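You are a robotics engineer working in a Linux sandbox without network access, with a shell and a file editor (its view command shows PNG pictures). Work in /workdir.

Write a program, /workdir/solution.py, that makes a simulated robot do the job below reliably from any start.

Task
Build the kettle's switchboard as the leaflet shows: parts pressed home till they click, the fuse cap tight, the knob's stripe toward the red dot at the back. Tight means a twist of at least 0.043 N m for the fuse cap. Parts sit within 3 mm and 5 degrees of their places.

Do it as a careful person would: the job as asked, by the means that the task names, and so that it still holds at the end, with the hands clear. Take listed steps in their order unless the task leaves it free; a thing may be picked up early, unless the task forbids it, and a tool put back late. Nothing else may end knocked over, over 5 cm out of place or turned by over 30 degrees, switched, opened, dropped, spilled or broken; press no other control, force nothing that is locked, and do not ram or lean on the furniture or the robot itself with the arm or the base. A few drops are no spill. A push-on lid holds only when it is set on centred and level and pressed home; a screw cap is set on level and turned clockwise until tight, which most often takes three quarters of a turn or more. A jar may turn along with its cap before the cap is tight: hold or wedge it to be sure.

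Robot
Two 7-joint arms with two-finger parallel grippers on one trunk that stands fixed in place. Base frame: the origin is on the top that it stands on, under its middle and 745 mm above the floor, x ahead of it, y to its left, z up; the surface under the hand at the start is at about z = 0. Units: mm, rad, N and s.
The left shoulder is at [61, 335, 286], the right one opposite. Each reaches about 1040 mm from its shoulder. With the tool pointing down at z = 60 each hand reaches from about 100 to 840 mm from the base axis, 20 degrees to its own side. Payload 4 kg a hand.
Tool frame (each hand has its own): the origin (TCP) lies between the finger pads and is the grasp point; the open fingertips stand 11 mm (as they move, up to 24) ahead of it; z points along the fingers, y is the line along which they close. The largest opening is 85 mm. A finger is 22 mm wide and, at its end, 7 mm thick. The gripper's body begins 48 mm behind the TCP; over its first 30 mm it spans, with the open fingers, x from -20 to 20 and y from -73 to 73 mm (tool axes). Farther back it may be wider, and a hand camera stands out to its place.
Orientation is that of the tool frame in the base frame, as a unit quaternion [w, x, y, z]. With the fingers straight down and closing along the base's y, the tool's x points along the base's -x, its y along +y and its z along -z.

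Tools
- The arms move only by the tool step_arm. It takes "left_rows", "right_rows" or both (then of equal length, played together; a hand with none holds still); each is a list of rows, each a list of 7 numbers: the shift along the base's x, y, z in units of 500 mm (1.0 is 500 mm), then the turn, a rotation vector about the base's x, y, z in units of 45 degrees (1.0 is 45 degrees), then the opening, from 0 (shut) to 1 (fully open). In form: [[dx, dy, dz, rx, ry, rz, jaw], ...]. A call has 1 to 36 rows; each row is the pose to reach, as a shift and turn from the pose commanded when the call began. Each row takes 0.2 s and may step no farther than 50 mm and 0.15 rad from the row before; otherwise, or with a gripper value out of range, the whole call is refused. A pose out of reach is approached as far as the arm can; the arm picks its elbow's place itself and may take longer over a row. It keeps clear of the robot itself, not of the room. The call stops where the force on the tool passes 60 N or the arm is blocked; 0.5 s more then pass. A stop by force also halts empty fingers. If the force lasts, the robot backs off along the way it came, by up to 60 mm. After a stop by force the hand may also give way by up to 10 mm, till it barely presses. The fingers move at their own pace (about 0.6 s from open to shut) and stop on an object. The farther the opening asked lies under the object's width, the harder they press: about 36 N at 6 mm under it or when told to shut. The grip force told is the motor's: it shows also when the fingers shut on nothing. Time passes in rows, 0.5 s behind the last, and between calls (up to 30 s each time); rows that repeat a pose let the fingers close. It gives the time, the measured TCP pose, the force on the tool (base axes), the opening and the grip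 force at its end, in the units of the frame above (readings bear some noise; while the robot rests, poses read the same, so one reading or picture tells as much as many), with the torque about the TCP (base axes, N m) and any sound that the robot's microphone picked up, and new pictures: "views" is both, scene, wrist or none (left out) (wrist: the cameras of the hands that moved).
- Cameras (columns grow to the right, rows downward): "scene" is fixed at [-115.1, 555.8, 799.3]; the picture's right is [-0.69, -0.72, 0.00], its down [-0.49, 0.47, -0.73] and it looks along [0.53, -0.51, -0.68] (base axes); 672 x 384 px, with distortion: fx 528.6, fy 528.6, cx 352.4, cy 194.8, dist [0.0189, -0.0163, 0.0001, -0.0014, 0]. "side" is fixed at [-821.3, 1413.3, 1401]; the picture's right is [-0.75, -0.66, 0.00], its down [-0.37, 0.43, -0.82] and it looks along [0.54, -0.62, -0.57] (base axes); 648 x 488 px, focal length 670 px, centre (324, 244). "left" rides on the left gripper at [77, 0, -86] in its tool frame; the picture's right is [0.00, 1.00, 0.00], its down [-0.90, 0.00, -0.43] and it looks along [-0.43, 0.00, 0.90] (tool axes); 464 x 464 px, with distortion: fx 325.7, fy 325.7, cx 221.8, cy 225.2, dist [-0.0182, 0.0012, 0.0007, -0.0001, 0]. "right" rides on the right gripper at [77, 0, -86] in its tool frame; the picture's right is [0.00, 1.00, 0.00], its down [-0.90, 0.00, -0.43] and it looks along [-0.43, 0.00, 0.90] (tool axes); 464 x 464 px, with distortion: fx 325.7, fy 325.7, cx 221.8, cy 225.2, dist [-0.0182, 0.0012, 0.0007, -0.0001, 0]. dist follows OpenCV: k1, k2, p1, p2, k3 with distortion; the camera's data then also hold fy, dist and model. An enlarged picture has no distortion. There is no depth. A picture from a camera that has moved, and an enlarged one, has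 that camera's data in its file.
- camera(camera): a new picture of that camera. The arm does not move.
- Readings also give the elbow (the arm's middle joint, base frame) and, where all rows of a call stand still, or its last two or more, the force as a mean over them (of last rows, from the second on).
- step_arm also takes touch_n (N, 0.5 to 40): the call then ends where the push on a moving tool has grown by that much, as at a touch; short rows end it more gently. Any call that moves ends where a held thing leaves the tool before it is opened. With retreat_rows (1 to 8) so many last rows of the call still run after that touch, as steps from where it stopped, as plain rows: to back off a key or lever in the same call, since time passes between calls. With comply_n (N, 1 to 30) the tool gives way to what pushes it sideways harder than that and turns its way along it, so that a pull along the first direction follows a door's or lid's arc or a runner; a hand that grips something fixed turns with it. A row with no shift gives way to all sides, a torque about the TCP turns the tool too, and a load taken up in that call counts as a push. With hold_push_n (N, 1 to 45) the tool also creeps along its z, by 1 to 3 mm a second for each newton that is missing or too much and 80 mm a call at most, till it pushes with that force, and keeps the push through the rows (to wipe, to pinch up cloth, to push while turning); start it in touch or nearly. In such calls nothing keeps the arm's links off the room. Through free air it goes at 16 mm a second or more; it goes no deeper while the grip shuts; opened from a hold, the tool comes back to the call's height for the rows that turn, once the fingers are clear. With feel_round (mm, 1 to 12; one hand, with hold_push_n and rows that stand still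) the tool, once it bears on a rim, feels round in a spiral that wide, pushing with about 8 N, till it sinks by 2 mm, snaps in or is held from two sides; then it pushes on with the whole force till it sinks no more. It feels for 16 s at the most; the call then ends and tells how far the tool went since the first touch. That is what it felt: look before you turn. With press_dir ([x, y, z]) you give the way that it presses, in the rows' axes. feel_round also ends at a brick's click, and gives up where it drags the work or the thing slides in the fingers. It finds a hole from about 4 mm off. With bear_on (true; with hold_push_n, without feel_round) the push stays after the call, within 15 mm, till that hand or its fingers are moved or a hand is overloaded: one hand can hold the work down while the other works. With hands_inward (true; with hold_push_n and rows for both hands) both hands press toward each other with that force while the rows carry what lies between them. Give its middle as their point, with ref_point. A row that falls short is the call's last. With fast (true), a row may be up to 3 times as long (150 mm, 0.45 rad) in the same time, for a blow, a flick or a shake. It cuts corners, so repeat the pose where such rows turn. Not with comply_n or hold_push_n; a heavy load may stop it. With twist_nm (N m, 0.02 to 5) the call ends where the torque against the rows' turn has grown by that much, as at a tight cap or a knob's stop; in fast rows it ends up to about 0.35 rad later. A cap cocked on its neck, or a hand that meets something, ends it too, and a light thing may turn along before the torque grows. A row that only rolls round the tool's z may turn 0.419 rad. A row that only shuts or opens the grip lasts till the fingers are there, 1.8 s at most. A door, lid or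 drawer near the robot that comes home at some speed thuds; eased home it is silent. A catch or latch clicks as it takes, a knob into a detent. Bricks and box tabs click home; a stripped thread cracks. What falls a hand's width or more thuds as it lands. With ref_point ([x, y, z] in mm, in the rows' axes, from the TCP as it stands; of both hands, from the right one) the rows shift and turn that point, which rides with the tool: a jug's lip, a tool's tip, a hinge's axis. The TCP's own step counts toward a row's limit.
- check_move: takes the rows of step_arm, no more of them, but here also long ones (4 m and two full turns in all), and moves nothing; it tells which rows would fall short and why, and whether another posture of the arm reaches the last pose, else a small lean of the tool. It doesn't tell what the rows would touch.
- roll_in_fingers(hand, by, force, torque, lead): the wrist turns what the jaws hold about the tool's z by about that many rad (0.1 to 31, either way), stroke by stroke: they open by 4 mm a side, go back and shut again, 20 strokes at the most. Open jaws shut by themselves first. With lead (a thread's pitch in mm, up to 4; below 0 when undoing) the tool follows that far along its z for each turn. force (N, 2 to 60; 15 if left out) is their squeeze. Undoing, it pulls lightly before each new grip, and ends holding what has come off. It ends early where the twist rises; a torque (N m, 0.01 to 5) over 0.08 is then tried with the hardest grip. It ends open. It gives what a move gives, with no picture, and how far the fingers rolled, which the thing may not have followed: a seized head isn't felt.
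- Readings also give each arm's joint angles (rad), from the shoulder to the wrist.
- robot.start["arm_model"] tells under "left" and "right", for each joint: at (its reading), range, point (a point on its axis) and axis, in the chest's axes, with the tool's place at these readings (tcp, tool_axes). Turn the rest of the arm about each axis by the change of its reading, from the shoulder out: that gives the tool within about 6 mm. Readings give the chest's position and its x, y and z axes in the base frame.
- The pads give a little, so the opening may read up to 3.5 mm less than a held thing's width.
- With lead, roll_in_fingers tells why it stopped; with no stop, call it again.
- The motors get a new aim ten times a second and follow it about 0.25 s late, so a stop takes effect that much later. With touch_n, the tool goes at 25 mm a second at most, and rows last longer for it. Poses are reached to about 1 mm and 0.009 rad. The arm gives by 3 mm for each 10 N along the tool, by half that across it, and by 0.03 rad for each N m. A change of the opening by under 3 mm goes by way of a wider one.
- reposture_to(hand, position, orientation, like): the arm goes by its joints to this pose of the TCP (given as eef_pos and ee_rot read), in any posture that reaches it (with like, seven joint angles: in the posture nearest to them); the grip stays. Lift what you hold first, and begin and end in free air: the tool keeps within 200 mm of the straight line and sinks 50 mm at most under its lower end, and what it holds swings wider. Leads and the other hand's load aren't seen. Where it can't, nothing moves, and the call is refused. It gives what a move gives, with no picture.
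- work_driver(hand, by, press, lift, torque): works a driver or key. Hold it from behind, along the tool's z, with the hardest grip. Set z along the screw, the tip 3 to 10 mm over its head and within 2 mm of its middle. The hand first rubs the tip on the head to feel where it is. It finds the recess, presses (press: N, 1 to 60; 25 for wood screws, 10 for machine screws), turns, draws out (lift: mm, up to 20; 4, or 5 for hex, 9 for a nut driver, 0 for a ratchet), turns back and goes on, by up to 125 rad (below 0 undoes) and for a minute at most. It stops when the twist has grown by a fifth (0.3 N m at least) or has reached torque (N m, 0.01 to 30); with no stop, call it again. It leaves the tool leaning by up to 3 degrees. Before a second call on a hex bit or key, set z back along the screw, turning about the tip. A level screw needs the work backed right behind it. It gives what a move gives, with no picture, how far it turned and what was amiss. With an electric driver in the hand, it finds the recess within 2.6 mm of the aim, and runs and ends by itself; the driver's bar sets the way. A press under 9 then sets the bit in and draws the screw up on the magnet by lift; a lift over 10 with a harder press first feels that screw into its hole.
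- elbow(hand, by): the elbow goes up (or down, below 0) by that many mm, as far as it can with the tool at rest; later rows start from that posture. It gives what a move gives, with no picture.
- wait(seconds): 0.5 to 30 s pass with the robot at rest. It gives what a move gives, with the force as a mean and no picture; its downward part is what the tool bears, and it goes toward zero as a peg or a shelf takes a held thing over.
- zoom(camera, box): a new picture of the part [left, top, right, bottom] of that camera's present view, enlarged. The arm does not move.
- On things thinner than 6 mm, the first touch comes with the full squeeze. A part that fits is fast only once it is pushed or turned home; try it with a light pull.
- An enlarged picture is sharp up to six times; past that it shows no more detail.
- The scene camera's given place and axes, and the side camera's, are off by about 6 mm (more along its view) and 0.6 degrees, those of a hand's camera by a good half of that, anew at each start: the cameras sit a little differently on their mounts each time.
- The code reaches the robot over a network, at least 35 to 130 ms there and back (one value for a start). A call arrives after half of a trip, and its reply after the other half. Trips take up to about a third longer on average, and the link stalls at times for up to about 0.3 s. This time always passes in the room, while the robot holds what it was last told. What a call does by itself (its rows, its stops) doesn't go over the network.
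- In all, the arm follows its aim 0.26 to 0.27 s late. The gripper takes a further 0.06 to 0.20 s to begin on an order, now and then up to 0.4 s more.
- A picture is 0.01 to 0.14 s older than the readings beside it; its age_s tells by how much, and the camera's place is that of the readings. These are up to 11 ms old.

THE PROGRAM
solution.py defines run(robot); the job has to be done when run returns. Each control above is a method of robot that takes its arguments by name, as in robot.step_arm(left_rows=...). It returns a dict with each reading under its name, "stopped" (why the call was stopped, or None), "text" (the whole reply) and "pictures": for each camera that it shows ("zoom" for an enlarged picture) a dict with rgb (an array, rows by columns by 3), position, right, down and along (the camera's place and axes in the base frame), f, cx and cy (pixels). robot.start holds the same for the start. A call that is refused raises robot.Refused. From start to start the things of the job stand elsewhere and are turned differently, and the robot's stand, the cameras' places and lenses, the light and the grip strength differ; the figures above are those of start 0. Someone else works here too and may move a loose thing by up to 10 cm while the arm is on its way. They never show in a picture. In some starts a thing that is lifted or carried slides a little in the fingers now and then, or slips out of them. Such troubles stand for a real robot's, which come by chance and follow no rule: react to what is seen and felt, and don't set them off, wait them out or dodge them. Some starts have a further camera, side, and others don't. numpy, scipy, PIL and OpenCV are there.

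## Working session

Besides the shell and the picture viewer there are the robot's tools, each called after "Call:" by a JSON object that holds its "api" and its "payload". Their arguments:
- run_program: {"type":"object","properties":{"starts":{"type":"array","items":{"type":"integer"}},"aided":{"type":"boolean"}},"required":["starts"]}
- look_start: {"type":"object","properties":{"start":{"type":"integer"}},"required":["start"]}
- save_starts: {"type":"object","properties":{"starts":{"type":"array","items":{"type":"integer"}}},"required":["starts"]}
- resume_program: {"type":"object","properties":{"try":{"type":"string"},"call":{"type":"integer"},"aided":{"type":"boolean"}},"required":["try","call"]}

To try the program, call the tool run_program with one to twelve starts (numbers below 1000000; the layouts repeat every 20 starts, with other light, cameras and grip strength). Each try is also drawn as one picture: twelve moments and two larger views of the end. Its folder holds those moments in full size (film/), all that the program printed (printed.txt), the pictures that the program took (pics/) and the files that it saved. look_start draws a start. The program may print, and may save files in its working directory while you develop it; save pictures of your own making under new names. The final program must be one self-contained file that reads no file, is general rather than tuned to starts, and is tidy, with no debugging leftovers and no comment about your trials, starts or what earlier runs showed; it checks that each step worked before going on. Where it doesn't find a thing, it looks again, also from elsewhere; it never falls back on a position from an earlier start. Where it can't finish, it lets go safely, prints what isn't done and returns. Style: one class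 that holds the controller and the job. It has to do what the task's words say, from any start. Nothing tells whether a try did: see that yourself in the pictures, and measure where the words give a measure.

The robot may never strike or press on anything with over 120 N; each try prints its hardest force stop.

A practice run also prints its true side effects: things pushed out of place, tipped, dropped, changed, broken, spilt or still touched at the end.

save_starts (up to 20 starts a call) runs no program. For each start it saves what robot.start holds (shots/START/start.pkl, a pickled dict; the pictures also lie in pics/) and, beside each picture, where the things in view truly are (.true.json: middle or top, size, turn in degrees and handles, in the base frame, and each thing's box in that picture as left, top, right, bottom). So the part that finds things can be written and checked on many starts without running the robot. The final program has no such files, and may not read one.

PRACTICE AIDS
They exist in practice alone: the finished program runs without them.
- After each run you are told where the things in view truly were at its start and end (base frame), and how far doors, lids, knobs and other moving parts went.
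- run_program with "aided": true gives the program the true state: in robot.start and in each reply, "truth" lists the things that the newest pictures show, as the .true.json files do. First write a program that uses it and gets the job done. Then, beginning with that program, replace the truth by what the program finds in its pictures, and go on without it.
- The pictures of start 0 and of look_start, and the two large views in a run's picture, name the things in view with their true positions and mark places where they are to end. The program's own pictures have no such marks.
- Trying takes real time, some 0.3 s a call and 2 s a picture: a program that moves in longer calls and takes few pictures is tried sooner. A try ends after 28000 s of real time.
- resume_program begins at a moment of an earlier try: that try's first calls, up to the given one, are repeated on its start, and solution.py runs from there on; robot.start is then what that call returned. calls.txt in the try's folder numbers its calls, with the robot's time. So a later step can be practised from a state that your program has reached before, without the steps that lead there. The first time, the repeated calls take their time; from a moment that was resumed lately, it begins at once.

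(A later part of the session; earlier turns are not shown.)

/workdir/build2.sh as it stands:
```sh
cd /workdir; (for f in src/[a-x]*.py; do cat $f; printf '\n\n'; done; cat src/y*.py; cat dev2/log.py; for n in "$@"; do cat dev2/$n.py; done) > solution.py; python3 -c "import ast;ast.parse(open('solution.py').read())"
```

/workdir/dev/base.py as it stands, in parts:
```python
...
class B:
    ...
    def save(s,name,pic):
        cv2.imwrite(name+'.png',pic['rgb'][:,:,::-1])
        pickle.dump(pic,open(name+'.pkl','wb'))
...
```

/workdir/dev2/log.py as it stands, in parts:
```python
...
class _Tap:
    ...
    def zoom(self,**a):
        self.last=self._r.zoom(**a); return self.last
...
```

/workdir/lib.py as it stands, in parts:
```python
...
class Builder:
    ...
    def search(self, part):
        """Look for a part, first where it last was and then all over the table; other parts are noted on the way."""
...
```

Call:
{"api": "run_program", "payload": {"starts": [50,51,52,53,54,55,56,57,58,59]}}

```text
start 50: the program ran to its end; ended at 697 s after 426 calls; force stops 0; side effects: none; picture: runs/039_start50/film.png
truly, at the start (base frame, mm): fuse middle [385.0, 250.0, 27.0], turned -90.0 degrees; fuse holder middle [512.0, 69.0, 19.0], turned 79.0 degrees; pilot lamp middle [113.0, 3.0, 17.0], turned 161.0 degrees; red switch middle [363.0, -241.0, 26.0], turned -117.0 degrees; three-pin socket middle [50.0, 208.0, 16.0], turned -37.0 degrees; white switch middle [223.0, 179.0, 26.0], turned -14.0 degrees; two-pin socket middle [414.0, 321.0, 22.0], turned -54.0 degrees; timer unit middle [120.0, -108.0, 26.0], turned -46.0 degrees; cover frame middle [205.0, -60.0, 24.0], turned -90.0 degrees; fuse cap middle [309.0, 276.0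, 20.0], turned -84.0 degrees; timer knob middle [350.0, -323.0, 18.0], turned 37.0 degrees; night light middle [466.0, -504.0, 23.0], turned 128.0 degrees; leaflet middle [558.0, -167.0, 133.0], turned -88.0 degrees; switchboard case middle [330.0, -60.0, 34.0], turned -90.0 degrees; green work board middle [290.0, -60.0, 14.0], turned -90.0 degrees
truly, at the end (base frame, mm): fuse middle [330.0, 40.0, 70.0], turned -117.0 degrees; fuse holder middle [330.0, 41.0, 58.0], turned -90.0 degrees; pilot lamp middle [330.0, 18.0, 56.0], turned 90.0 degrees; red switch middle [330.0, -4.0, 56.0], turned -90.0 degrees; three-pin socket middle [330.0, -38.0, 55.0], turned -90.0 degrees; white switch middle [330.0, -72.0, 56.0], turned -90.0 degrees; two-pin socket middle [330.0, -105.0, 55.0], turned -90.0 degrees; timer unit middle [330.0, -150.0, 60.0], turned -90.0 degrees; cover frame middle [330.0, -60.0, 64.0], turned -90.0 degrees; fuse cap middle [330.0, 41.0, 81.0], turned -95.0 degrees; timer knob middle [330.0, -150.0, 79.0], turned -90.0 degrees; night light middle [330.0, -106.0, 79.0], turned 90.0 degrees
Trouble with the fuse holder: it has left the fingers.
The switchboard is built.

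start 51: the program ran to its end; ended at 839 s after 450 calls; force stops 0; side effects: none; picture: runs/039_start51/film.png
truly, at the start (base frame, mm): fuse middle [385.0, 350.0, 27.0], turned -90.0 degrees; fuse holder middle [99.0, 65.0, 19.0], turned 76.0 degrees; pilot lamp middle [115.0, -133.0, 11.0], turned 31.0 degrees; red switch middle [266.0, -134.0, 26.0], turned 89.0 degrees; three-pin socket middle [306.0, 267.0, 25.0], turned 58.0 degrees; white switch middle [109.0, 197.0, 11.0], turned 0.0 degrees; two-pin socket middle [382.0, 438.0, 16.0], turned -140.0 degrees; timer unit middle [56.0, -220.0, 21.0], turned 179.0 degrees; cover frame middle [205.0, 40.0, 24.0], turned -90.0 degrees; fuse cap middle [302.0, 407.0, 20.0], turned 113.0 degrees; timer knob middle [226.0, -323.0, 18.0], turned -70.0 degrees; night light middle [416.0, -168.0, 34.0], turned 133.0 degrees; switchboard case middle [330.0, 40.0, 34.0], turned -90.0 degrees; leaflet middle [560.0, -60.0, 133.0], turned -90.0 degrees; green work board middle [290.0, 40.0, 14.0], turned -90.0 degrees
truly, at the end (base frame, mm): fuse middle [330.0, 140.0, 70.0], turned -121.0 degrees; fuse holder middle [330.0, 141.0, 58.0], turned 90.0 degrees; pilot lamp middle [330.0, 118.0, 56.0], turned 90.0 degrees; red switch middle [330.0, 96.0, 56.0], turned 90.0 degrees; three-pin socket middle [330.0, 62.0, 55.0], turned -90.0 degrees; white switch middle [330.0, 28.0, 56.0], turned -90.0 degrees; two-pin socket middle [330.0, -5.0, 55.0], turned 90.0 degrees; timer unit middle [330.0, -50.0, 60.0], turned -90.0 degrees; cover frame middle [330.0, 40.0, 64.0], turned -90.0 degrees; fuse cap middle [330.0, 141.0, 81.0], turned 94.0 degrees; timer knob middle [330.0, -50.0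, 79.0], turned -91.0 degrees; night light middle [330.0, -6.0, 79.0], turned 90.0 degrees
Trouble with the white switch: the way to it is barred.
Trouble with the timer unit: it has left the fingers.
The switchboard is built.

start 52: the program ran to its end; ended at 655 s after 385 calls; force stops 0; side effects: none; picture: runs/039_start52/film.png
truly, at the start (base frame, mm): fuse middle [435.0, 250.0, 27.0], turned -90.0 degrees; fuse holder middle [235.0, 195.0, 28.0], turned -176.0 degrees; pilot lamp middle [470.0, -4.0, 26.0], turned -123.0 degrees; red switch middle [405.0, -234.0, 26.0], turned 173.0 degrees; three-pin socket middle [261.0, 334.0, 20.0], turned 135.0 degrees; white switch middle [325.0, 141.0, 26.0], turned 25.0 degrees; two-pin socket middle [175.0, 284.0, 21.0], turned -176.0 degrees; timer unit middle [413.0, -479.0, 21.0], turned -54.0 degrees; cover frame middle [255.0, -60.0, 24.0], turned -90.0 degrees; fuse cap middle [371.0, 360.0, 11.0], turned 59.0 degrees; timer knob middle [450.0, -284.0, 18.0], turned -87.0 degrees; night light middle [323.0, -500.0, 23.0], turned 133.0 degrees; switchboard case middle [380.0, -60.0, 34.0], turned -90.0 degrees; leaflet middle [617.0, -161.0, 133.0], turned -90.0 degrees; green work board middle [340.0, -60.0, 14.0], turned -90.0 degrees
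truly, at the end (base frame, mm): fuse middle [381.0, 42.0, 70.0], turned -91.0 degrees; fuse holder middle [380.0, 41.0, 58.0], turned 90.0 degrees; pilot lamp middle [381.0, 19.0, 56.0], turned -90.0 degrees; three-pin socket middle [380.0, -37.0, 55.0], turned -90.0 degrees; white switch middle [381.0, -71.0, 56.0], turned 90.0 degrees; two-pin socket middle [380.0, -105.0, 55.0], turned -90.0 degrees; timer unit middle [380.0, -149.0, 60.0], turned -90.0 degrees; cover frame middle [380.0, -59.0, 64.0], turned -90.0 degrees; fuse cap middle [381.0, 41.0, 81.0], turned -15.0 degrees; timer knob middle [380.0, -149.0, 79.0], turned -89.0 degrees; night light middle [380.0, -104.0, 79.0], turned 90.0 degrees
The switchboard is built.

start 53: the program ran to its end; ended at 641 s after 374 calls; force stops 0; side effects: none; picture: runs/039_start53/film.png
truly, at the start (base frame, mm): fuse middle [385.0, 350.0, 27.0], turned -90.0 degrees; fuse holder middle [92.0, 117.0, 19.0], turned 125.0 degrees; pilot lamp middle [150.0, -172.0, 26.0], turned -18.0 degrees; red switch middle [370.0, -143.0, 26.0], turned 158.0 degrees; three-pin socket middle [512.0, 257.0, 16.0], turned 139.0 degrees; white switch middle [159.0, 252.0, 26.0], turned 58.0 degrees; two-pin socket middle [310.0, 404.0, 25.0], turned -2.0 degrees; timer unit middle [347.0, -225.0, 30.0], turned 81.0 degrees; cover frame middle [205.0, 40.0, 24.0], turned -90.0 degrees; fuse cap middle [368.0, 397.0, 20.0], turned -13.0 degrees; timer knob middle [300.0, -164.0, 18.0], turned 8.0 degrees; night light middle [212.0, -114.0, 34.0], turned 175.0 degrees; switchboard case middle [330.0, 40.0, 34.0], turned -90.0 degrees; leaflet middle [563.0, -33.0, 133.0], turned -89.0 degrees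; green work board middle [290.0, 40.0, 14.0], turned -90.0 degrees
truly, at the end (base frame, mm): fuse middle [331.0, 140.0, 70.0], turned -119.0 degrees; fuse holder middle [331.0, 141.0, 58.0], turned 90.0 degrees; pilot lamp middle [330.0, 118.0, 56.0], turned -90.0 degrees; red switch middle [331.0, 95.0, 56.0], turned 90.0 degrees; three-pin socket middle [330.0, 62.0, 55.0], turned -90.0 degrees; white switch middle [331.0, 28.0, 56.0], turned 90.0 degrees; two-pin socket middle [330.0, -5.0, 55.0], turned -90.0 degrees; timer unit middle [330.0, -50.0, 60.0], turned -90.0 degrees; cover frame middle [330.0, 40.0, 64.0], turned -90.0 degrees; fuse cap middle [331.0, 141.0, 81.0], turned -97.0 degrees; timer knob middle [330.0, -50.0, 79.0], turned -90.0 degrees; night light middle [330.0, -6.0, 79.0], turned 90.0 degrees
The switchboard is built.

start 54: the program ran to its end; ended at 601 s after 377 calls; force stops 0; side effects: none; picture: runs/039_start54/film.png
truly, at the start (base frame, mm): fuse middle [435.0, 300.0, 27.0], turned -90.0 degrees; fuse holder middle [618.0, 156.0, 19.0], turned -148.0 degrees; pilot lamp middle [392.0, -427.0, 17.0], turned 149.0 degrees; red switch middle [407.0, -264.0, 26.0], turned 95.0 degrees; three-pin socket middle [336.0, 223.0, 25.0], turned 35.0 degrees; white switch middle [290.0, 159.0, 26.0], turned 6.0 degrees; two-pin socket middle [512.0, 156.0, 20.0], turned -105.0 degrees; timer unit middle [168.0, -273.0, 21.0], turned -84.0 degrees; cover frame middle [255.0, -10.0, 24.0], turned -90.0 degrees; fuse cap middle [400.0, 289.0, 20.0], turned -115.0 degrees; timer knob middle [337.0, -332.0, 18.0], turned 20.0 degrees; night light middle [241.0, -217.0, 34.0], turned 44.0 degrees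; switchboard case middle [380.0, -10.0, 34.0], turned -90.0 degrees; green work board middle [340.0, -10.0, 14.0], turned -90.0 degrees; leaflet middle [610.0, -113.0, 133.0], turned -92.0 degrees
truly, at the end (base frame, mm): fuse middle [381.0, 90.0, 70.0], turned -122.0 degrees; fuse holder middle [381.0, 91.0, 58.0], turned 90.0 degrees; pilot lamp middle [381.0, 68.0, 56.0], turned -90.0 degrees; red switch middle [381.0, 46.0, 56.0], turned 90.0 degrees; three-pin socket middle [380.0, 12.0, 55.0], turned -90.0 degrees; white switch middle [381.0, -22.0, 56.0], turned 90.0 degrees; two-pin socket middle [380.0, -55.0, 55.0], turned 90.0 degrees; timer unit middle [380.0, -100.0, 60.0], turned -90.0 degrees; cover frame middle [380.0, -10.0, 64.0], turned -90.0 degrees; fuse cap middle [381.0, 91.0, 81.0], turned 158.0 degrees; timer knob middle [380.0, -100.0, 79.0], turned -89.0 degrees; night light middle [380.0, -56.0, 79.0], turned 90.0 degrees
The switchboard is built.

start 55: the program ran to its end; ended at 760 s after 453 calls; force stops 0; side effects: none; picture: runs/039_start55/film.png
truly, at the start (base frame, mm): fuse middle [435.0, 300.0, 27.0], turned -90.0 degrees; fuse holder middle [145.0, 56.0, 11.0], turned -5.0 degrees; pilot lamp middle [58.0, -84.0, 17.0], turned -114.0 degrees; red switch middle [372.0, -248.0, 26.0], turned -54.0 degrees; three-pin socket middle [234.0, 331.0, 25.0], turned 109.0 degrees; white switch middle [227.0, 188.0, 26.0], turned -132.0 degrees; two-pin socket middle [191.0, 256.0, 25.0], turned 35.0 degrees; timer unit middle [365.0, -312.0, 30.0], turned 97.0 degrees; cover frame middle [255.0, -10.0, 24.0], turned -90.0 degrees; fuse cap middle [313.0, 306.0, 20.0], turned -172.0 degrees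; timer knob middle [415.0, -392.0, 13.0], turned -79.0 degrees; night light middle [475.0, -228.0, 34.0], turned -30.0 degrees; switchboard case middle [380.0, -10.0, 34.0], turned -90.0 degrees; green work board middle [340.0, -10.0, 14.0], turned -90.0 degrees; leaflet middle [610.0, -110.0, 133.0], turned -90.0 degrees
truly, at the end (base frame, mm): fuse middle [380.0, 91.0, 70.0], turned -118.0 degrees; fuse holder middle [380.0, 91.0, 58.0], turned 90.0 degrees; pilot lamp middle [381.0, 69.0, 56.0], turned -90.0 degrees; red switch middle [381.0, 46.0, 56.0], turned -90.0 degrees; three-pin socket middle [380.0, 12.0, 55.0], turned -90.0 degrees; white switch middle [381.0, -21.0, 56.0], turned -90.0 degrees; two-pin socket middle [380.0, -55.0, 55.0], turned 90.0 degrees; timer unit middle [380.0, -99.0, 60.0], turned -90.0 degrees; cover frame middle [380.0, -10.0, 64.0], turned -90.0 degrees; fuse cap middle [381.0, 91.0, 81.0], turned 153.0 degrees; timer knob middle [380.0, -99.0, 79.0], turned -88.0 degrees; night light middle [380.0, -54.0, 79.0], turned -90.0 degrees
Trouble with the fuse cap: it is not where it was seen.
Trouble with the timer knob: it is not where it was seen.
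The switchboard is built.

start 56: the program ran to its end; ended at 665 s after 416 calls; force stops 0; side effects: none; picture: runs/039_start56/film.png
truly, at the start (base frame, mm): fuse middle [385.0, 250.0, 27.0], turned -90.0 degrees; fuse holder middle [203.0, 200.0, 28.0], turned -76.0 degrees; pilot lamp middle [261.0, -522.0, 17.0], turned -78.0 degrees; red switch middle [340.0, -231.0, 26.0], turned 74.0 degrees; three-pin socket middle [447.0, 237.0, 23.0], turned 157.0 degrees; white switch middle [156.0, 129.0, 26.0], turned 78.0 degrees; two-pin socket middle [116.0, -67.0, 20.0], turned -11.0 degrees; timer unit middle [450.0, -424.0, 28.0], turned -59.0 degrees; cover frame middle [205.0, -60.0, 24.0], turned -90.0 degrees; fuse cap middle [306.0, 331.0, 11.0], turned 56.0 degrees; timer knob middle [332.0, -313.0, 18.0], turned 35.0 degrees; night light middle [304.0, -361.0, 34.0], turned -177.0 degrees; switchboard case middle [330.0, -60.0, 34.0], turned -90.0 degrees; leaflet middle [563.0, -158.0, 133.0], turned -90.0 degrees; green work board middle [290.0, -60.0, 14.0], turned -90.0 degrees
truly, at the end (base frame, mm): fuse middle [330.0, 41.0, 70.0], turned -90.0 degrees; fuse holder middle [330.0, 41.0, 58.0], turned -90.0 degrees; pilot lamp middle [330.0, 19.0, 56.0], turned 90.0 degrees; red switch middle [330.0, -4.0, 56.0], turned 90.0 degrees; three-pin socket middle [330.0, -38.0, 55.0], turned -90.0 degrees; white switch middle [330.0, -71.0, 56.0], turned 90.0 degrees; two-pin socket middle [330.0, -105.0, 55.0], turned -89.0 degrees; timer unit middle [330.0, -149.0, 60.0], turned -90.0 degrees; cover frame middle [330.0, -60.0, 64.0], turned -90.0 degrees; fuse cap middle [330.0, 41.0, 81.0], turned 26.0 degrees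; timer knob middle [330.0, -149.0, 79.0], turned -90.0 degrees; night light middle [330.0, -104.0, 79.0], turned -89.0 degrees
Trouble with the fuse cap: it is not where it was seen.
The switchboard is built.

start 57: the program ran to its end; ended at 672 s after 382 calls; force stops 0; side effects: none; picture: runs/039_start57/film.png
truly, at the start (base frame, mm): fuse middle [385.0, 150.0, 27.0], turned -90.0 degrees; fuse holder middle [592.0, 126.0, 19.0], turned -59.0 degrees; pilot lamp middle [242.0, -372.0, 26.0], turned -54.0 degrees; red switch middle [308.0, -454.0, 26.0], turned 31.0 degrees; three-pin socket middle [244.0, 220.0, 22.0], turned -127.0 degrees; white switch middle [170.0, 53.0, 26.0], turned 47.0 degrees; two-pin socket middle [231.0, 116.0, 25.0], turned 60.0 degrees; timer unit middle [114.0, -474.0, 25.0], turned 130.0 degrees; cover frame middle [205.0, -160.0, 24.0], turned -90.0 degrees; fuse cap middle [364.0, 71.0, 20.0], turned 146.0 degrees; timer knob middle [263.0, -559.0, 9.0], turned 90.0 degrees; night light middle [397.0, -369.0, 34.0], turned -92.0 degrees; leaflet middle [560.0, -280.0, 133.0], turned -88.0 degrees; switchboard case middle [330.0, -160.0, 34.0], turned -90.0 degrees; green work board middle [290.0, -160.0, 14.0], turned -90.0 degrees
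truly, at the end (base frame, mm): fuse middle [331.0, -59.0, 70.0], turned -124.0 degrees; fuse holder middle [331.0, -59.0, 58.0], turned -90.0 degrees; pilot lamp middle [331.0, -81.0, 56.0], turned 90.0 degrees; red switch middle [331.0, -104.0, 56.0], turned 90.0 degrees; three-pin socket middle [330.0, -138.0, 55.0], turned -90.0 degrees; white switch middle [331.0, -171.0, 56.0], turned 90.0 degrees; two-pin socket middle [330.0, -205.0, 55.0], turned 90.0 degrees; timer unit middle [330.0, -249.0, 60.0], turned -90.0 degrees; cover frame middle [330.0, -160.0, 64.0], turned -90.0 degrees; fuse cap middle [331.0, -59.0, 81.0], turned 101.0 degrees; timer knob middle [330.0, -249.0, 79.0], turned -90.0 degrees; night light middle [330.0, -204.0, 79.0], turned -90.0 degrees; steeping pan middle [245.0, 770.0, 25.0], turned -90.0 degrees; herb cup middle [40.0, 720.0, 29.0], turned -90.0 degrees; leaflet middle [560.0, -280.0, 133.0], turned -88.0 degrees
The switchboard is built.

start 58: the program ran to its end; ended at 673 s after 380 calls; force stops 0; side effects: none; picture: runs/039_start58/film.png
truly, at the start (base frame, mm): fuse middle [385.0, 250.0, 27.0], turned -90.0 degrees; fuse holder middle [106.0, 11.0, 19.0], turned -35.0 degrees; pilot lamp middle [234.0, -376.0, 26.0], turned 85.0 degrees; red switch middle [288.0, -286.0, 26.0], turned -69.0 degrees; three-pin socket middle [191.0, 267.0, 25.0], turned -15.0 degrees; white switch middle [164.0, 197.0, 26.0], turned 0.0 degrees; two-pin socket middle [469.0, 233.0, 16.0], turned -115.0 degrees; timer unit middle [353.0, -497.0, 21.0], turned -54.0 degrees; cover frame middle [205.0, -60.0, 24.0], turned -90.0 degrees; fuse cap middle [333.0, 259.0, 20.0], turned -136.0 degrees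; timer knob middle [341.0, -372.0, 18.0], turned 72.0 degrees; night light middle [447.0, -419.0, 25.0], turned -113.0 degrees; leaflet middle [560.0, -160.0, 133.0], turned -90.0 degrees; switchboard case middle [330.0, -60.0, 34.0], turned -90.0 degrees; green work board middle [290.0, -60.0, 14.0], turned -90.0 degrees
truly, at the end (base frame, mm): fuse middle [330.0, 41.0, 70.0], turned -90.0 degrees; fuse holder middle [330.0, 41.0, 58.0], turned -90.0 degrees; pilot lamp middle [330.0, 19.0, 56.0], turned 90.0 degrees; red switch middle [330.0, -4.0, 56.0], turned -90.0 degrees; three-pin socket middle [330.0, -38.0, 55.0], turned -90.0 degrees; white switch middle [330.0, -71.0, 56.0], turned -90.0 degrees; two-pin socket middle [330.0, -105.0, 55.0], turned -90.0 degrees; timer unit middle [330.0, -149.0, 60.0], turned -90.0 degrees; cover frame middle [330.0, -60.0, 64.0], turned -90.0 degrees; fuse cap middle [330.0, 41.0, 81.0], turned -153.0 degrees; timer knob middle [330.0, -149.0, 79.0], turned -92.0 degrees; night light middle [330.0, -104.0, 79.0], turned -90.0 degrees
The switchboard is built.

start 59: the program ran to its end; ended at 957 s after 524 calls; force stops 0; side effects: none; picture: runs/039_start59/film.png
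truly, at the start (base frame, mm): fuse middle [385.0, 250.0, 27.0], turned -90.0 degrees; fuse holder middle [153.0, 354.0, 11.0], turned -64.0 degrees; pilot lamp middle [108.0, -8.0, 11.0], turned 165.0 degrees; red switch middle [306.0, -313.0, 26.0], turned 93.0 degrees; three-pin socket middle [462.0, 268.0, 20.0], turned 129.0 degrees; white switch middle [157.0, 175.0, 26.0], turned 105.0 degrees; two-pin socket middle [199.0, 247.0, 25.0], turned -25.0 degrees; timer unit middle [326.0, -460.0, 21.0], turned 142.0 degrees; cover frame middle [205.0, -60.0, 24.0], turned -90.0 degrees; fuse cap middle [365.0, 307.0, 20.0], turned -55.0 degrees; timer knob middle [322.0, -358.0, 18.0], turned 59.0 degrees; night light middle [196.0, -441.0, 25.0], turned -174.0 degrees; leaflet middle [560.0, -160.0, 133.0], turned -90.0 degrees; switchboard case middle [330.0, -60.0, 34.0], turned -90.0 degrees; green work board middle [290.0, -60.0, 14.0], turned -90.0 degrees
truly, at the end (base frame, mm): fuse middle [329.0, 41.0, 70.0], turned -12.0 degrees; fuse holder middle [329.0, 41.0, 59.0], turned 90.0 degrees; pilot lamp middle [329.0, 19.0, 56.0], turned -90.0 degrees; red switch middle [329.0, -4.0, 56.0], turned 91.0 degrees; three-pin socket middle [329.0, -38.0, 55.0], turned -90.0 degrees; white switch middle [329.0, -71.0, 56.0], turned 90.0 degrees; two-pin socket middle [330.0, -105.0, 55.0], turned -90.0 degrees; timer unit middle [330.0, -149.0, 60.0], turned -89.0 degrees; cover frame middle [330.0, -60.0, 64.0], turned -90.0 degrees; fuse cap middle [329.0, 41.0, 81.0], turned -69.0 degrees; timer knob middle [330.0, -149.0, 79.0], turned -89.0 degrees; night light middle [330.0, -105.0, 79.0], turned -90.0 degrees
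Trouble with the fuse: the fingers did not close on it as they should.
Trouble with the fuse: it is not where it was seen.
The switchboard is built.
```

View /workdir/runs/039_start52/film.png

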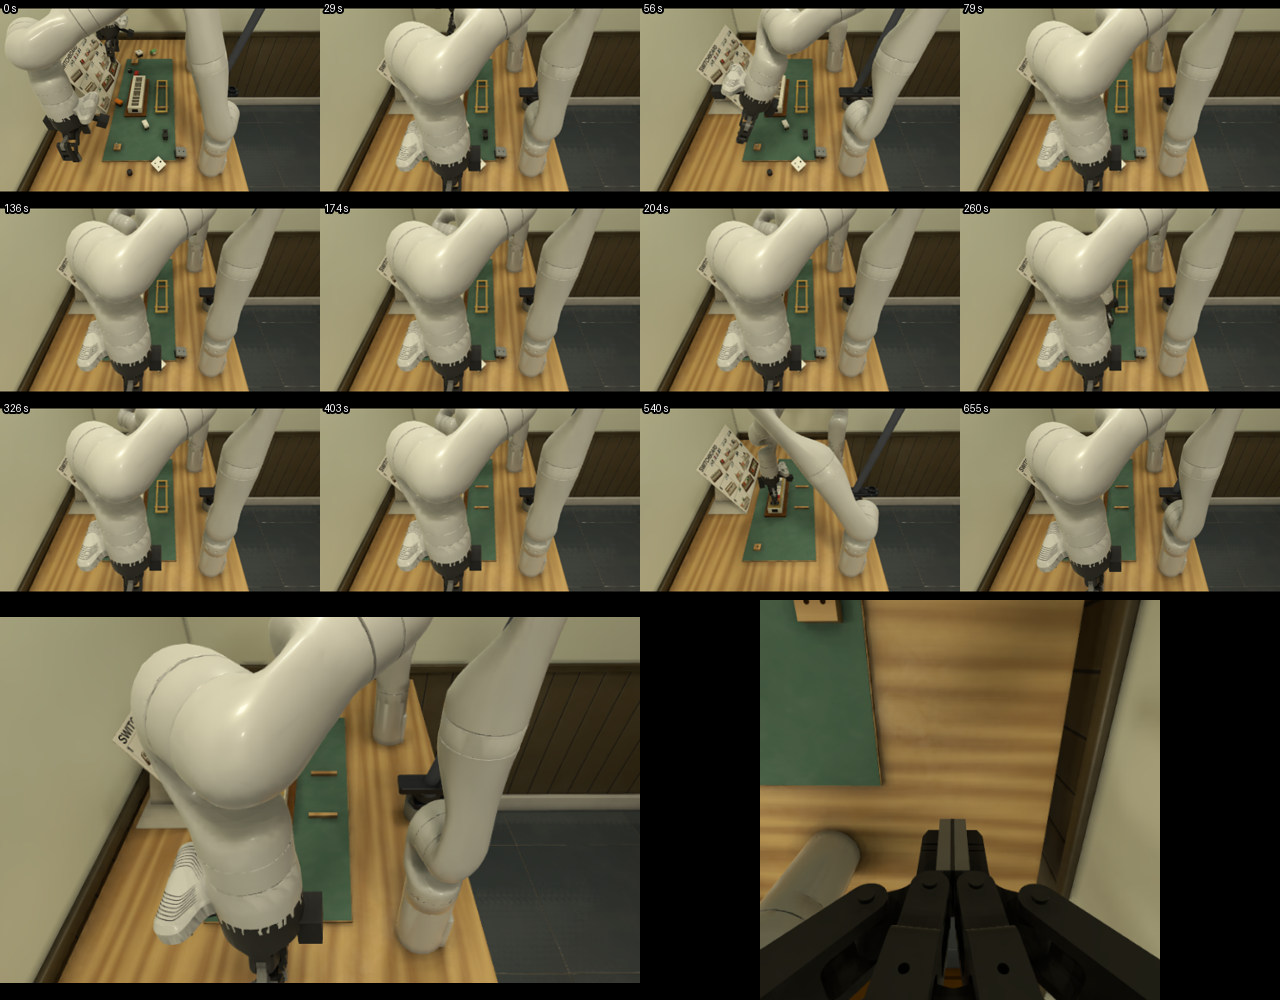

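```bash
cd /workdir; ls runs/039_start52 runs/039_start52/film; ls runs/039_start52/pics | tail -5; cat runs/039_start52/printed.txt; head -5 runs/039_start52/calls.txt; grep -n roll runs/039_start5*/calls.txt | cut -c1-260
```

```text
runs/039_start52:
calls.txt
film
film.png
pics
printed.txt
solution.py

runs/039_start52/film:
00_0s.png
01_29s.png
02_56s.png
03_79s.png
04_136s.png
05_174s.png
06_204s.png
07_260s.png
08_326s.png
09_403s.png
10_540s.png
11_655s.png
415_zoom.png
425_zoom.json
425_zoom.png
426_zoom.json
426_zoom.png
The switchboard is built.
1 1.1 s step_arm
2 2.1 s step_arm
3 6.0 s step_arm
4 8.1 s step_arm
5 12.8 s step_arm
runs/039_start50/calls.txt:349:349 569.6 s roll_in_fingers
runs/039_start51/calls.txt:390:390 764.6 s roll_in_fingers
runs/039_start52/calls.txt:312:312 540.3 s roll_in_fingers
runs/039_start53/calls.txt:316:316 559.1 s roll_in_fingers
runs/039_start54/calls.txt:319:319 522.0 s roll_in_fingers
runs/039_start55/calls.txt:357:357 620.9 s roll_in_fingers
runs/039_start56/calls.txt:326:326 549.4 s roll_in_fingers
runs/039_start57/calls.txt:323:323 584.0 s roll_in_fingers
runs/039_start58/calls.txt:322:322 586.1 s roll_in_fingers
runs/039_start59/calls.txt:461:461 862.8 s roll_in_fingers
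```

```bash
cd /workdir && cat > /tmp/last.py <<'EOF'
import sys,glob,re
from PIL import Image,ImageDraw
run=sys.argv[1]; dirs=sorted(glob.glob(f'/workdir/runs/{run}_start*'),key=lambda d:int(d.split('start')[1]))
S=400; n=len(dirs); cols=4; im=Image.new('RGB',(cols*S,((n+cols-1)//cols)*S))
for i,d in enumerate(dirs):
    p=sorted(glob.glob(d+'/pics/*zoom.png'),key=lambda f:int(re.search(r'/(\d+)_zoom',f)[1]))[-2]
    t=Image.open(p).convert('RGB').resize((S,S),Image.LANCZOS); ImageDraw.Draw(t).text((4,4),d.split('_')[-1],fill='yellow'); im.paste(t,(i%cols*S,i//cols*S))
im.save('/tmp/last.png')
EOF
python3 /tmp/last.py 039
```

```text
(no output)
```

View /tmp/last.png

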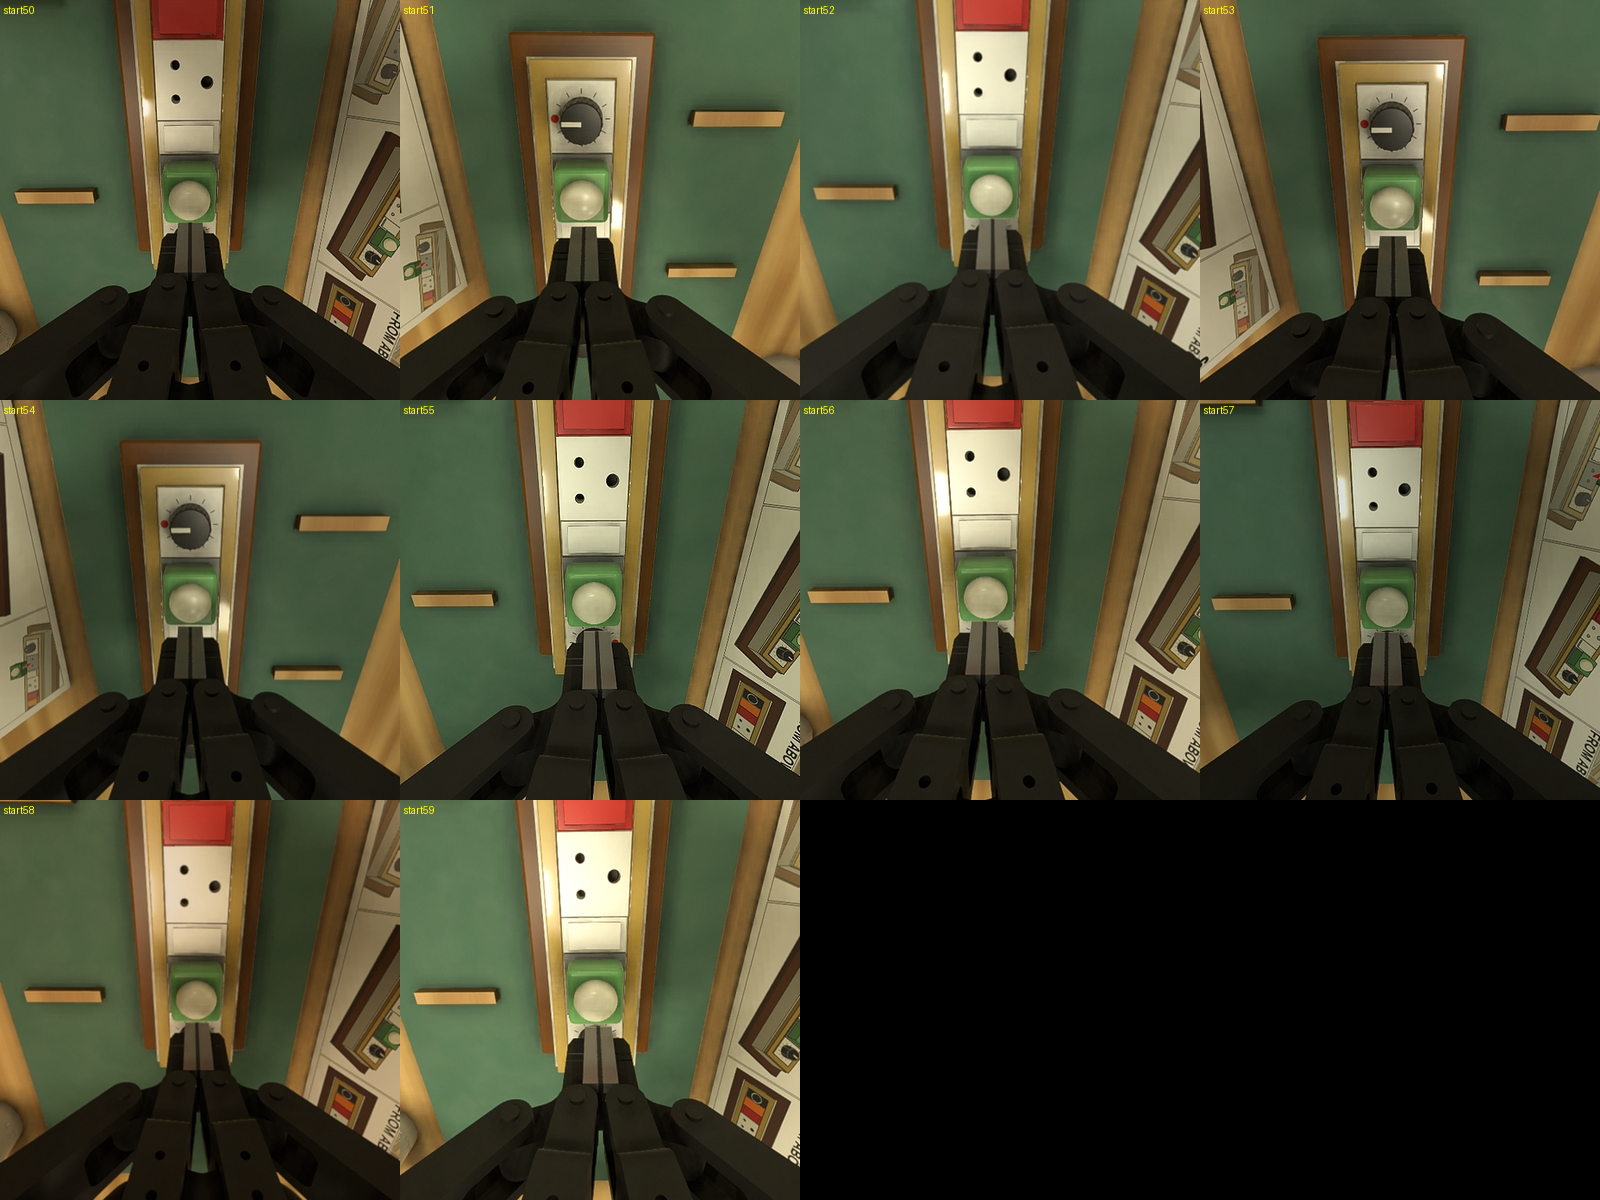

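```bash
cd /workdir && grep -h ' roll ' runs/02[3-9]*/log.txt | sed -e 's/.*q=\[[^]]*\]//' | cut -c1-200 | tail -8; sh build2.sh d2 drop
```

```text
 fingers rolled: 12.235 | strokes: 6 | stopped: the twist at the wrist rose to the torque asked for
 fingers rolled: 12.06 | strokes: 6 | stopped: the twist at the wrist rose to the torque asked for
 fingers rolled: 12.409 | strokes: 7 | stopped: the twist at the wrist rose to the torque asked for
 fingers rolled: 12.322 | strokes: 6 | stopped: the twist at the wrist rose to the torque asked for
 fingers rolled: 12.252 | strokes: 7 | stopped: the twist at the wrist rose to the torque asked for
 fingers rolled: 12.427 | strokes: 6 | stopped: the twist at the wrist rose to the torque asked for
 fingers rolled: 12.601 | strokes: 6 | stopped: the twist at the wrist rose to the torque asked for
 fingers rolled: 12.409 | strokes: 6 | stopped: the twist at the wrist rose to the torque asked for
```

Call:
{"api": "run_program", "payload": {"starts": [19,16,3,7,11,17], "aided": true}}

```text
start 19: the program ran to its end; ended at 756 s after 439 calls; force stops 0; side effects: none; picture: runs/040_start19/film.png
truly, at the start (base frame, mm): fuse middle [385.0, 250.0, 27.0], turned -90.0 degrees; fuse holder middle [153.0, 354.0, 11.0], turned -64.0 degrees; pilot lamp middle [108.0, -8.0, 11.0], turned 165.0 degrees; red switch middle [306.0, -313.0, 26.0], turned 93.0 degrees; three-pin socket middle [463.0, 268.0, 20.0], turned 129.0 degrees; white switch middle [157.0, 175.0, 26.0], turned 105.0 degrees; two-pin socket middle [199.0, 247.0, 25.0], turned -25.0 degrees; timer unit middle [326.0, -460.0, 21.0], turned 142.0 degrees; cover frame middle [205.0, -60.0, 24.0], turned -90.0 degrees; fuse cap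 middle [365.0, 307.0, 20.0], turned -55.0 degrees; timer knob middle [322.0, -358.0, 18.0], turned 59.0 degrees; night light middle [196.0, -441.0, 25.0], turned -174.0 degrees; leaflet middle [560.0, -160.0, 133.0], turned -90.0 degrees; switchboard case middle [330.0, -60.0, 34.0], turned -90.0 degrees; green work board middle [290.0, -60.0, 14.0], turned -90.0 degrees
truly, at the end (base frame, mm): fuse middle [330.0, 41.0, 70.0], turned -90.0 degrees; fuse holder middle [330.0, 41.0, 58.0], turned 90.0 degrees; pilot lamp middle [330.0, 18.0, 56.0], turned 90.0 degrees; red switch middle [330.0, -4.0, 56.0], turned 90.0 degrees; three-pin socket middle [330.0, -38.0, 55.0], turned -90.0 degrees; white switch middle [330.0, -71.0, 56.0], turned 90.0 degrees; two-pin socket middle [330.0, -105.0, 55.0], turned -90.0 degrees; timer unit middle [330.0, -150.0, 60.0], turned -90.0 degrees; cover frame middle [330.0, -60.0, 64.0], turned -90.0 degrees; fuse cap middle [330.0, 41.0, 81.0], turned -54.0 degrees; timer knob middle [330.0, -150.0, 79.0], turned -90.0 degrees; night light middle [330.0, -105.0, 79.0], turned -90.0 degrees
The switchboard is built.

start 16: the program ran to its end; ended at 650 s after 402 calls; force stops 0; side effects: none; picture: runs/040_start16/film.png
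truly, at the start (base frame, mm): fuse middle [385.0, 250.0, 27.0], turned -90.0 degrees; fuse holder middle [203.0, 200.0, 28.0], turned -76.0 degrees; pilot lamp middle [261.0, -522.0, 17.0], turned -78.0 degrees; red switch middle [340.0, -231.0, 26.0], turned 74.0 degrees; three-pin socket middle [447.0, 237.0, 23.0], turned 157.0 degrees; white switch middle [156.0, 129.0, 26.0], turned 78.0 degrees; two-pin socket middle [116.0, -67.0, 20.0], turned -11.0 degrees; timer unit middle [450.0, -424.0, 28.0], turned -59.0 degrees; cover frame middle [205.0, -60.0, 24.0], turned -90.0 degrees; fuse cap middle [306.0, 331.0, 11.0], turned 56.0 degrees; timer knob middle [332.0, -313.0, 18.0], turned 35.0 degrees; night light middle [304.0, -361.0, 34.0], turned -177.0 degrees; leaflet middle [563.0, -158.0, 133.0], turned -90.0 degrees; switchboard case middle [330.0, -60.0, 34.0], turned -90.0 degrees; green work board middle [290.0, -60.0, 14.0], turned -90.0 degrees
truly, at the end (base frame, mm): fuse middle [331.0, 41.0, 70.0], turned -86.0 degrees; fuse holder middle [330.0, 41.0, 58.0], turned -90.0 degrees; pilot lamp middle [331.0, 19.0, 56.0], turned 90.0 degrees; red switch middle [330.0, -4.0, 56.0], turned 89.0 degrees; three-pin socket middle [330.0, -38.0, 55.0], turned -90.0 degrees; white switch middle [331.0, -71.0, 56.0], turned 90.0 degrees; two-pin socket middle [330.0, -105.0, 55.0], turned -90.0 degrees; timer unit middle [330.0, -149.0, 60.0], turned -90.0 degrees; cover frame middle [330.0, -60.0, 64.0], turned -90.0 degrees; fuse cap middle [330.0, 41.0, 81.0], turned 71.0 degrees; timer knob middle [330.0, -149.0, 79.0], turned -89.0 degrees; night light middle [330.0, -104.0, 79.0], turned 90.0 degrees
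Trouble with the night light: it has left the fingers.
The switchboard is built.

start 3: the program ran to its end; ended at 623 s after 373 calls; force stops 0; side effects: none; picture: runs/040_start3/film.png
truly, at the start (base frame, mm): fuse middle [435.0, 200.0, 27.0], turned -90.0 degrees; fuse holder middle [152.0, -46.0, 19.0], turned 142.0 degrees; pilot lamp middle [505.0, -479.0, 21.0], turned 71.0 degrees; red switch middle [387.0, -305.0, 26.0], turned 130.0 degrees; three-pin socket middle [517.0, 275.0, 16.0], turned -17.0 degrees; white switch middle [199.0, 109.0, 26.0], turned 60.0 degrees; two-pin socket middle [340.0, 284.0, 20.0], turned 66.0 degrees; timer unit middle [165.0, -235.0, 25.0], turned -112.0 degrees; cover frame middle [255.0, -110.0, 24.0], turned -90.0 degrees; fuse cap middle [337.0, 134.0, 20.0], turned 55.0 degrees; timer knob middle [398.0, -418.0, 18.0], turned 133.0 degrees; night light middle [193.0, -429.0, 34.0], turned 103.0 degrees; switchboard case middle [380.0, -110.0, 34.0], turned -90.0 degrees; leaflet middle [610.0, -210.0, 133.0], turned -90.0 degrees; green work board middle [340.0, -110.0, 14.0], turned -90.0 degrees
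truly, at the end (base frame, mm): fuse middle [381.0, -9.0, 70.0], turned -122.0 degrees; fuse holder middle [380.0, -9.0, 58.0], turned 90.0 degrees; pilot lamp middle [380.0, -32.0, 56.0], turned 90.0 degrees; red switch middle [380.0, -54.0, 56.0], turned -90.0 degrees; three-pin socket middle [380.0, -88.0, 55.0], turned -90.0 degrees; white switch middle [380.0, -122.0, 56.0], turned 90.0 degrees; two-pin socket middle [380.0, -155.0, 55.0], turned -90.0 degrees; timer unit middle [380.0, -200.0, 60.0], turned -90.0 degrees; cover frame middle [380.0, -110.0, 64.0], turned -90.0 degrees; fuse cap middle [380.0, -9.0, 81.0], turned 61.0 degrees; timer knob middle [380.0, -200.0, 79.0], turned -92.0 degrees; night light middle [380.0, -155.0, 79.0], turned 90.0 degrees; steeping pan middle [295.0, 820.0, 25.0], turned -90.0 degrees; herb cup middle [90.0, 770.0, 29.0], turned -90.0 degrees
The switchboard is built.

start 7: the program ran to its end; ended at 642 s after 397 calls; force stops 0; side effects: none; picture: runs/040_start7/film.png
truly, at the start (base frame, mm): fuse middle [435.0, 350.0, 27.0], turned -90.0 degrees; fuse holder middle [400.0, 361.0, 28.0], turned -179.0 degrees; pilot lamp middle [336.0, -294.0, 26.0], turned -65.0 degrees; red switch middle [378.0, -222.0, 26.0], turned -167.0 degrees; three-pin socket middle [158.0, 106.0, 16.0], turned -57.0 degrees; white switch middle [168.0, 229.0, 17.0], turned -31.0 degrees; two-pin socket middle [576.0, 300.0, 16.0], turned 174.0 degrees; timer unit middle [303.0, -142.0, 30.0], turned 151.0 degrees; cover frame middle [255.0, 40.0, 24.0], turned -90.0 degrees; fuse cap middle [261.0, 304.0, 20.0], turned 144.0 degrees; timer knob middle [272.0, -328.0, 18.0], turned -157.0 degrees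; night light middle [401.0, -365.0, 25.0], turned 173.0 degrees; switchboard case middle [380.0, 40.0, 34.0], turned -90.0 degrees; green work board middle [340.0, 40.0, 14.0], turned -90.0 degrees; leaflet middle [608.0, -65.0, 133.0], turned -91.0 degrees
truly, at the end (base frame, mm): fuse middle [381.0, 141.0, 70.0], turned -120.0 degrees; fuse holder middle [381.0, 141.0, 58.0], turned 90.0 degrees; pilot lamp middle [381.0, 118.0, 56.0], turned -90.0 degrees; red switch middle [381.0, 96.0, 56.0], turned -91.0 degrees; three-pin socket middle [380.0, 62.0, 55.0], turned -90.0 degrees; white switch middle [381.0, 29.0, 56.0], turned -90.0 degrees; two-pin socket middle [380.0, -5.0, 55.0], turned 90.0 degrees; timer unit middle [380.0, -50.0, 60.0], turned -90.0 degrees; cover frame middle [380.0, 40.0, 64.0], turned -90.0 degrees; fuse cap middle [381.0, 141.0, 81.0], turned 119.0 degrees; timer knob middle [380.0, -50.0, 79.0], turned -90.0 degrees; night light middle [380.0, -5.0, 79.0], turned -90.0 degrees
Trouble with the three-pin socket: it has left the fingers.
The switchboard is built.

start 11: the program ran to its end; ended at 1266 s after 633 calls; force stops 0; side effects: none; picture: runs/040_start11/film.png
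truly, at the start (base frame, mm): fuse middle [385.0, 350.0, 27.0], turned -90.0 degrees; fuse holder middle [99.0, 65.0, 19.0], turned 77.0 degrees; pilot lamp middle [115.0, -133.0, 11.0], turned 31.0 degrees; red switch middle [266.0, -134.0, 26.0], turned 89.0 degrees; three-pin socket middle [306.0, 267.0, 25.0], turned 58.0 degrees; white switch middle [109.0, 197.0, 11.0], turned 0.0 degrees; two-pin socket middle [382.0, 438.0, 16.0], turned -139.0 degrees; timer unit middle [56.0, -220.0, 21.0], turned 179.0 degrees; cover frame middle [205.0, 40.0, 24.0], turned -90.0 degrees; fuse cap middle [302.0, 407.0, 20.0], turned 113.0 degrees; timer knob middle [226.0, -323.0, 18.0], turned -70.0 degrees; night light middle [416.0, -168.0, 34.0], turned 133.0 degrees; switchboard case middle [330.0, 40.0, 34.0], turned -90.0 degrees; leaflet middle [560.0, -60.0, 133.0], turned -90.0 degrees; green work board middle [290.0, 40.0, 14.0], turned -90.0 degrees
truly, at the end (base frame, mm): fuse middle [330.0, 141.0, 70.0], turned -121.0 degrees; fuse holder middle [330.0, 141.0, 59.0], turned 90.0 degrees; pilot lamp middle [330.0, 118.0, 56.0], turned 90.0 degrees; red switch middle [330.0, 96.0, 56.0], turned 91.0 degrees; three-pin socket middle [330.0, 62.0, 55.0], turned -90.0 degrees; white switch middle [330.0, 28.0, 56.0], turned -90.0 degrees; two-pin socket middle [330.0, -5.0, 55.0], turned 90.0 degrees; timer unit middle [330.0, -50.0, 60.0], turned -90.0 degrees; cover frame middle [330.0, 40.0, 64.0], turned -90.0 degrees; fuse cap middle [330.0, 141.0, 81.0], turned 95.0 degrees; timer knob middle [330.0, -50.0, 79.0], turned -91.0 degrees; night light middle [330.0, -6.0, 79.0], turned 90.0 degrees
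Trouble with the pilot lamp: it has left the fingers.
Trouble with the pilot lamp: it is not where it was seen.
Trouble with the white switch: the way to it is barred.
Trouble with the timer knob: it has left the fingers.
Trouble with the timer knob: the fingers did not close on it as they should.
Trouble with the timer knob: the fingers met something.
The switchboard is built.

start 17: the program ran to its end; ended at 613 s after 378 calls; force stops 0; side effects: none; picture: runs/040_start17/film.png
truly, at the start (base frame, mm): fuse middle [385.0, 150.0, 27.0], turned -90.0 degrees; fuse holder middle [592.0, 126.0, 19.0], turned -59.0 degrees; pilot lamp middle [242.0, -372.0, 26.0], turned -54.0 degrees; red switch middle [308.0, -454.0, 26.0], turned 31.0 degrees; three-pin socket middle [244.0, 220.0, 22.0], turned -127.0 degrees; white switch middle [170.0, 53.0, 26.0], turned 47.0 degrees; two-pin socket middle [231.0, 116.0, 25.0], turned 60.0 degrees; timer unit middle [114.0, -474.0, 25.0], turned 130.0 degrees; cover frame middle [205.0, -160.0, 24.0], turned -90.0 degrees; fuse cap middle [364.0, 71.0, 20.0], turned 146.0 degrees; timer knob middle [263.0, -559.0, 9.0], turned 90.0 degrees; night light middle [397.0, -369.0, 34.0], turned -92.0 degrees; leaflet middle [560.0, -280.0, 133.0], turned -88.0 degrees; switchboard case middle [330.0, -160.0, 34.0], turned -90.0 degrees; green work board middle [290.0, -160.0, 14.0], turned -90.0 degrees
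truly, at the end (base frame, mm): fuse middle [331.0, -59.0, 70.0], turned -120.0 degrees; fuse holder middle [331.0, -59.0, 58.0], turned -90.0 degrees; pilot lamp middle [331.0, -82.0, 56.0], turned 90.0 degrees; red switch middle [331.0, -104.0, 56.0], turned 90.0 degrees; three-pin socket middle [331.0, -138.0, 55.0], turned -90.0 degrees; white switch middle [331.0, -171.0, 56.0], turned 89.0 degrees; two-pin socket middle [330.0, -205.0, 55.0], turned 90.0 degrees; timer unit middle [330.0, -250.0, 60.0], turned -90.0 degrees; cover frame middle [331.0, -160.0, 64.0], turned -90.0 degrees; fuse cap middle [331.0, -59.0, 81.0], turned 69.0 degrees; timer knob middle [330.0, -250.0, 79.0], turned -90.0 degrees; night light middle [330.0, -205.0, 79.0], turned -90.0 degrees; steeping pan middle [245.0, 770.0, 25.0], turned -90.0 degrees; herb cup middle [40.0, 720.0, 29.0], turned -90.0 degrees; leaflet middle [560.0, -280.0, 133.0], turned -88.0 degrees
The switchboard is built.
```

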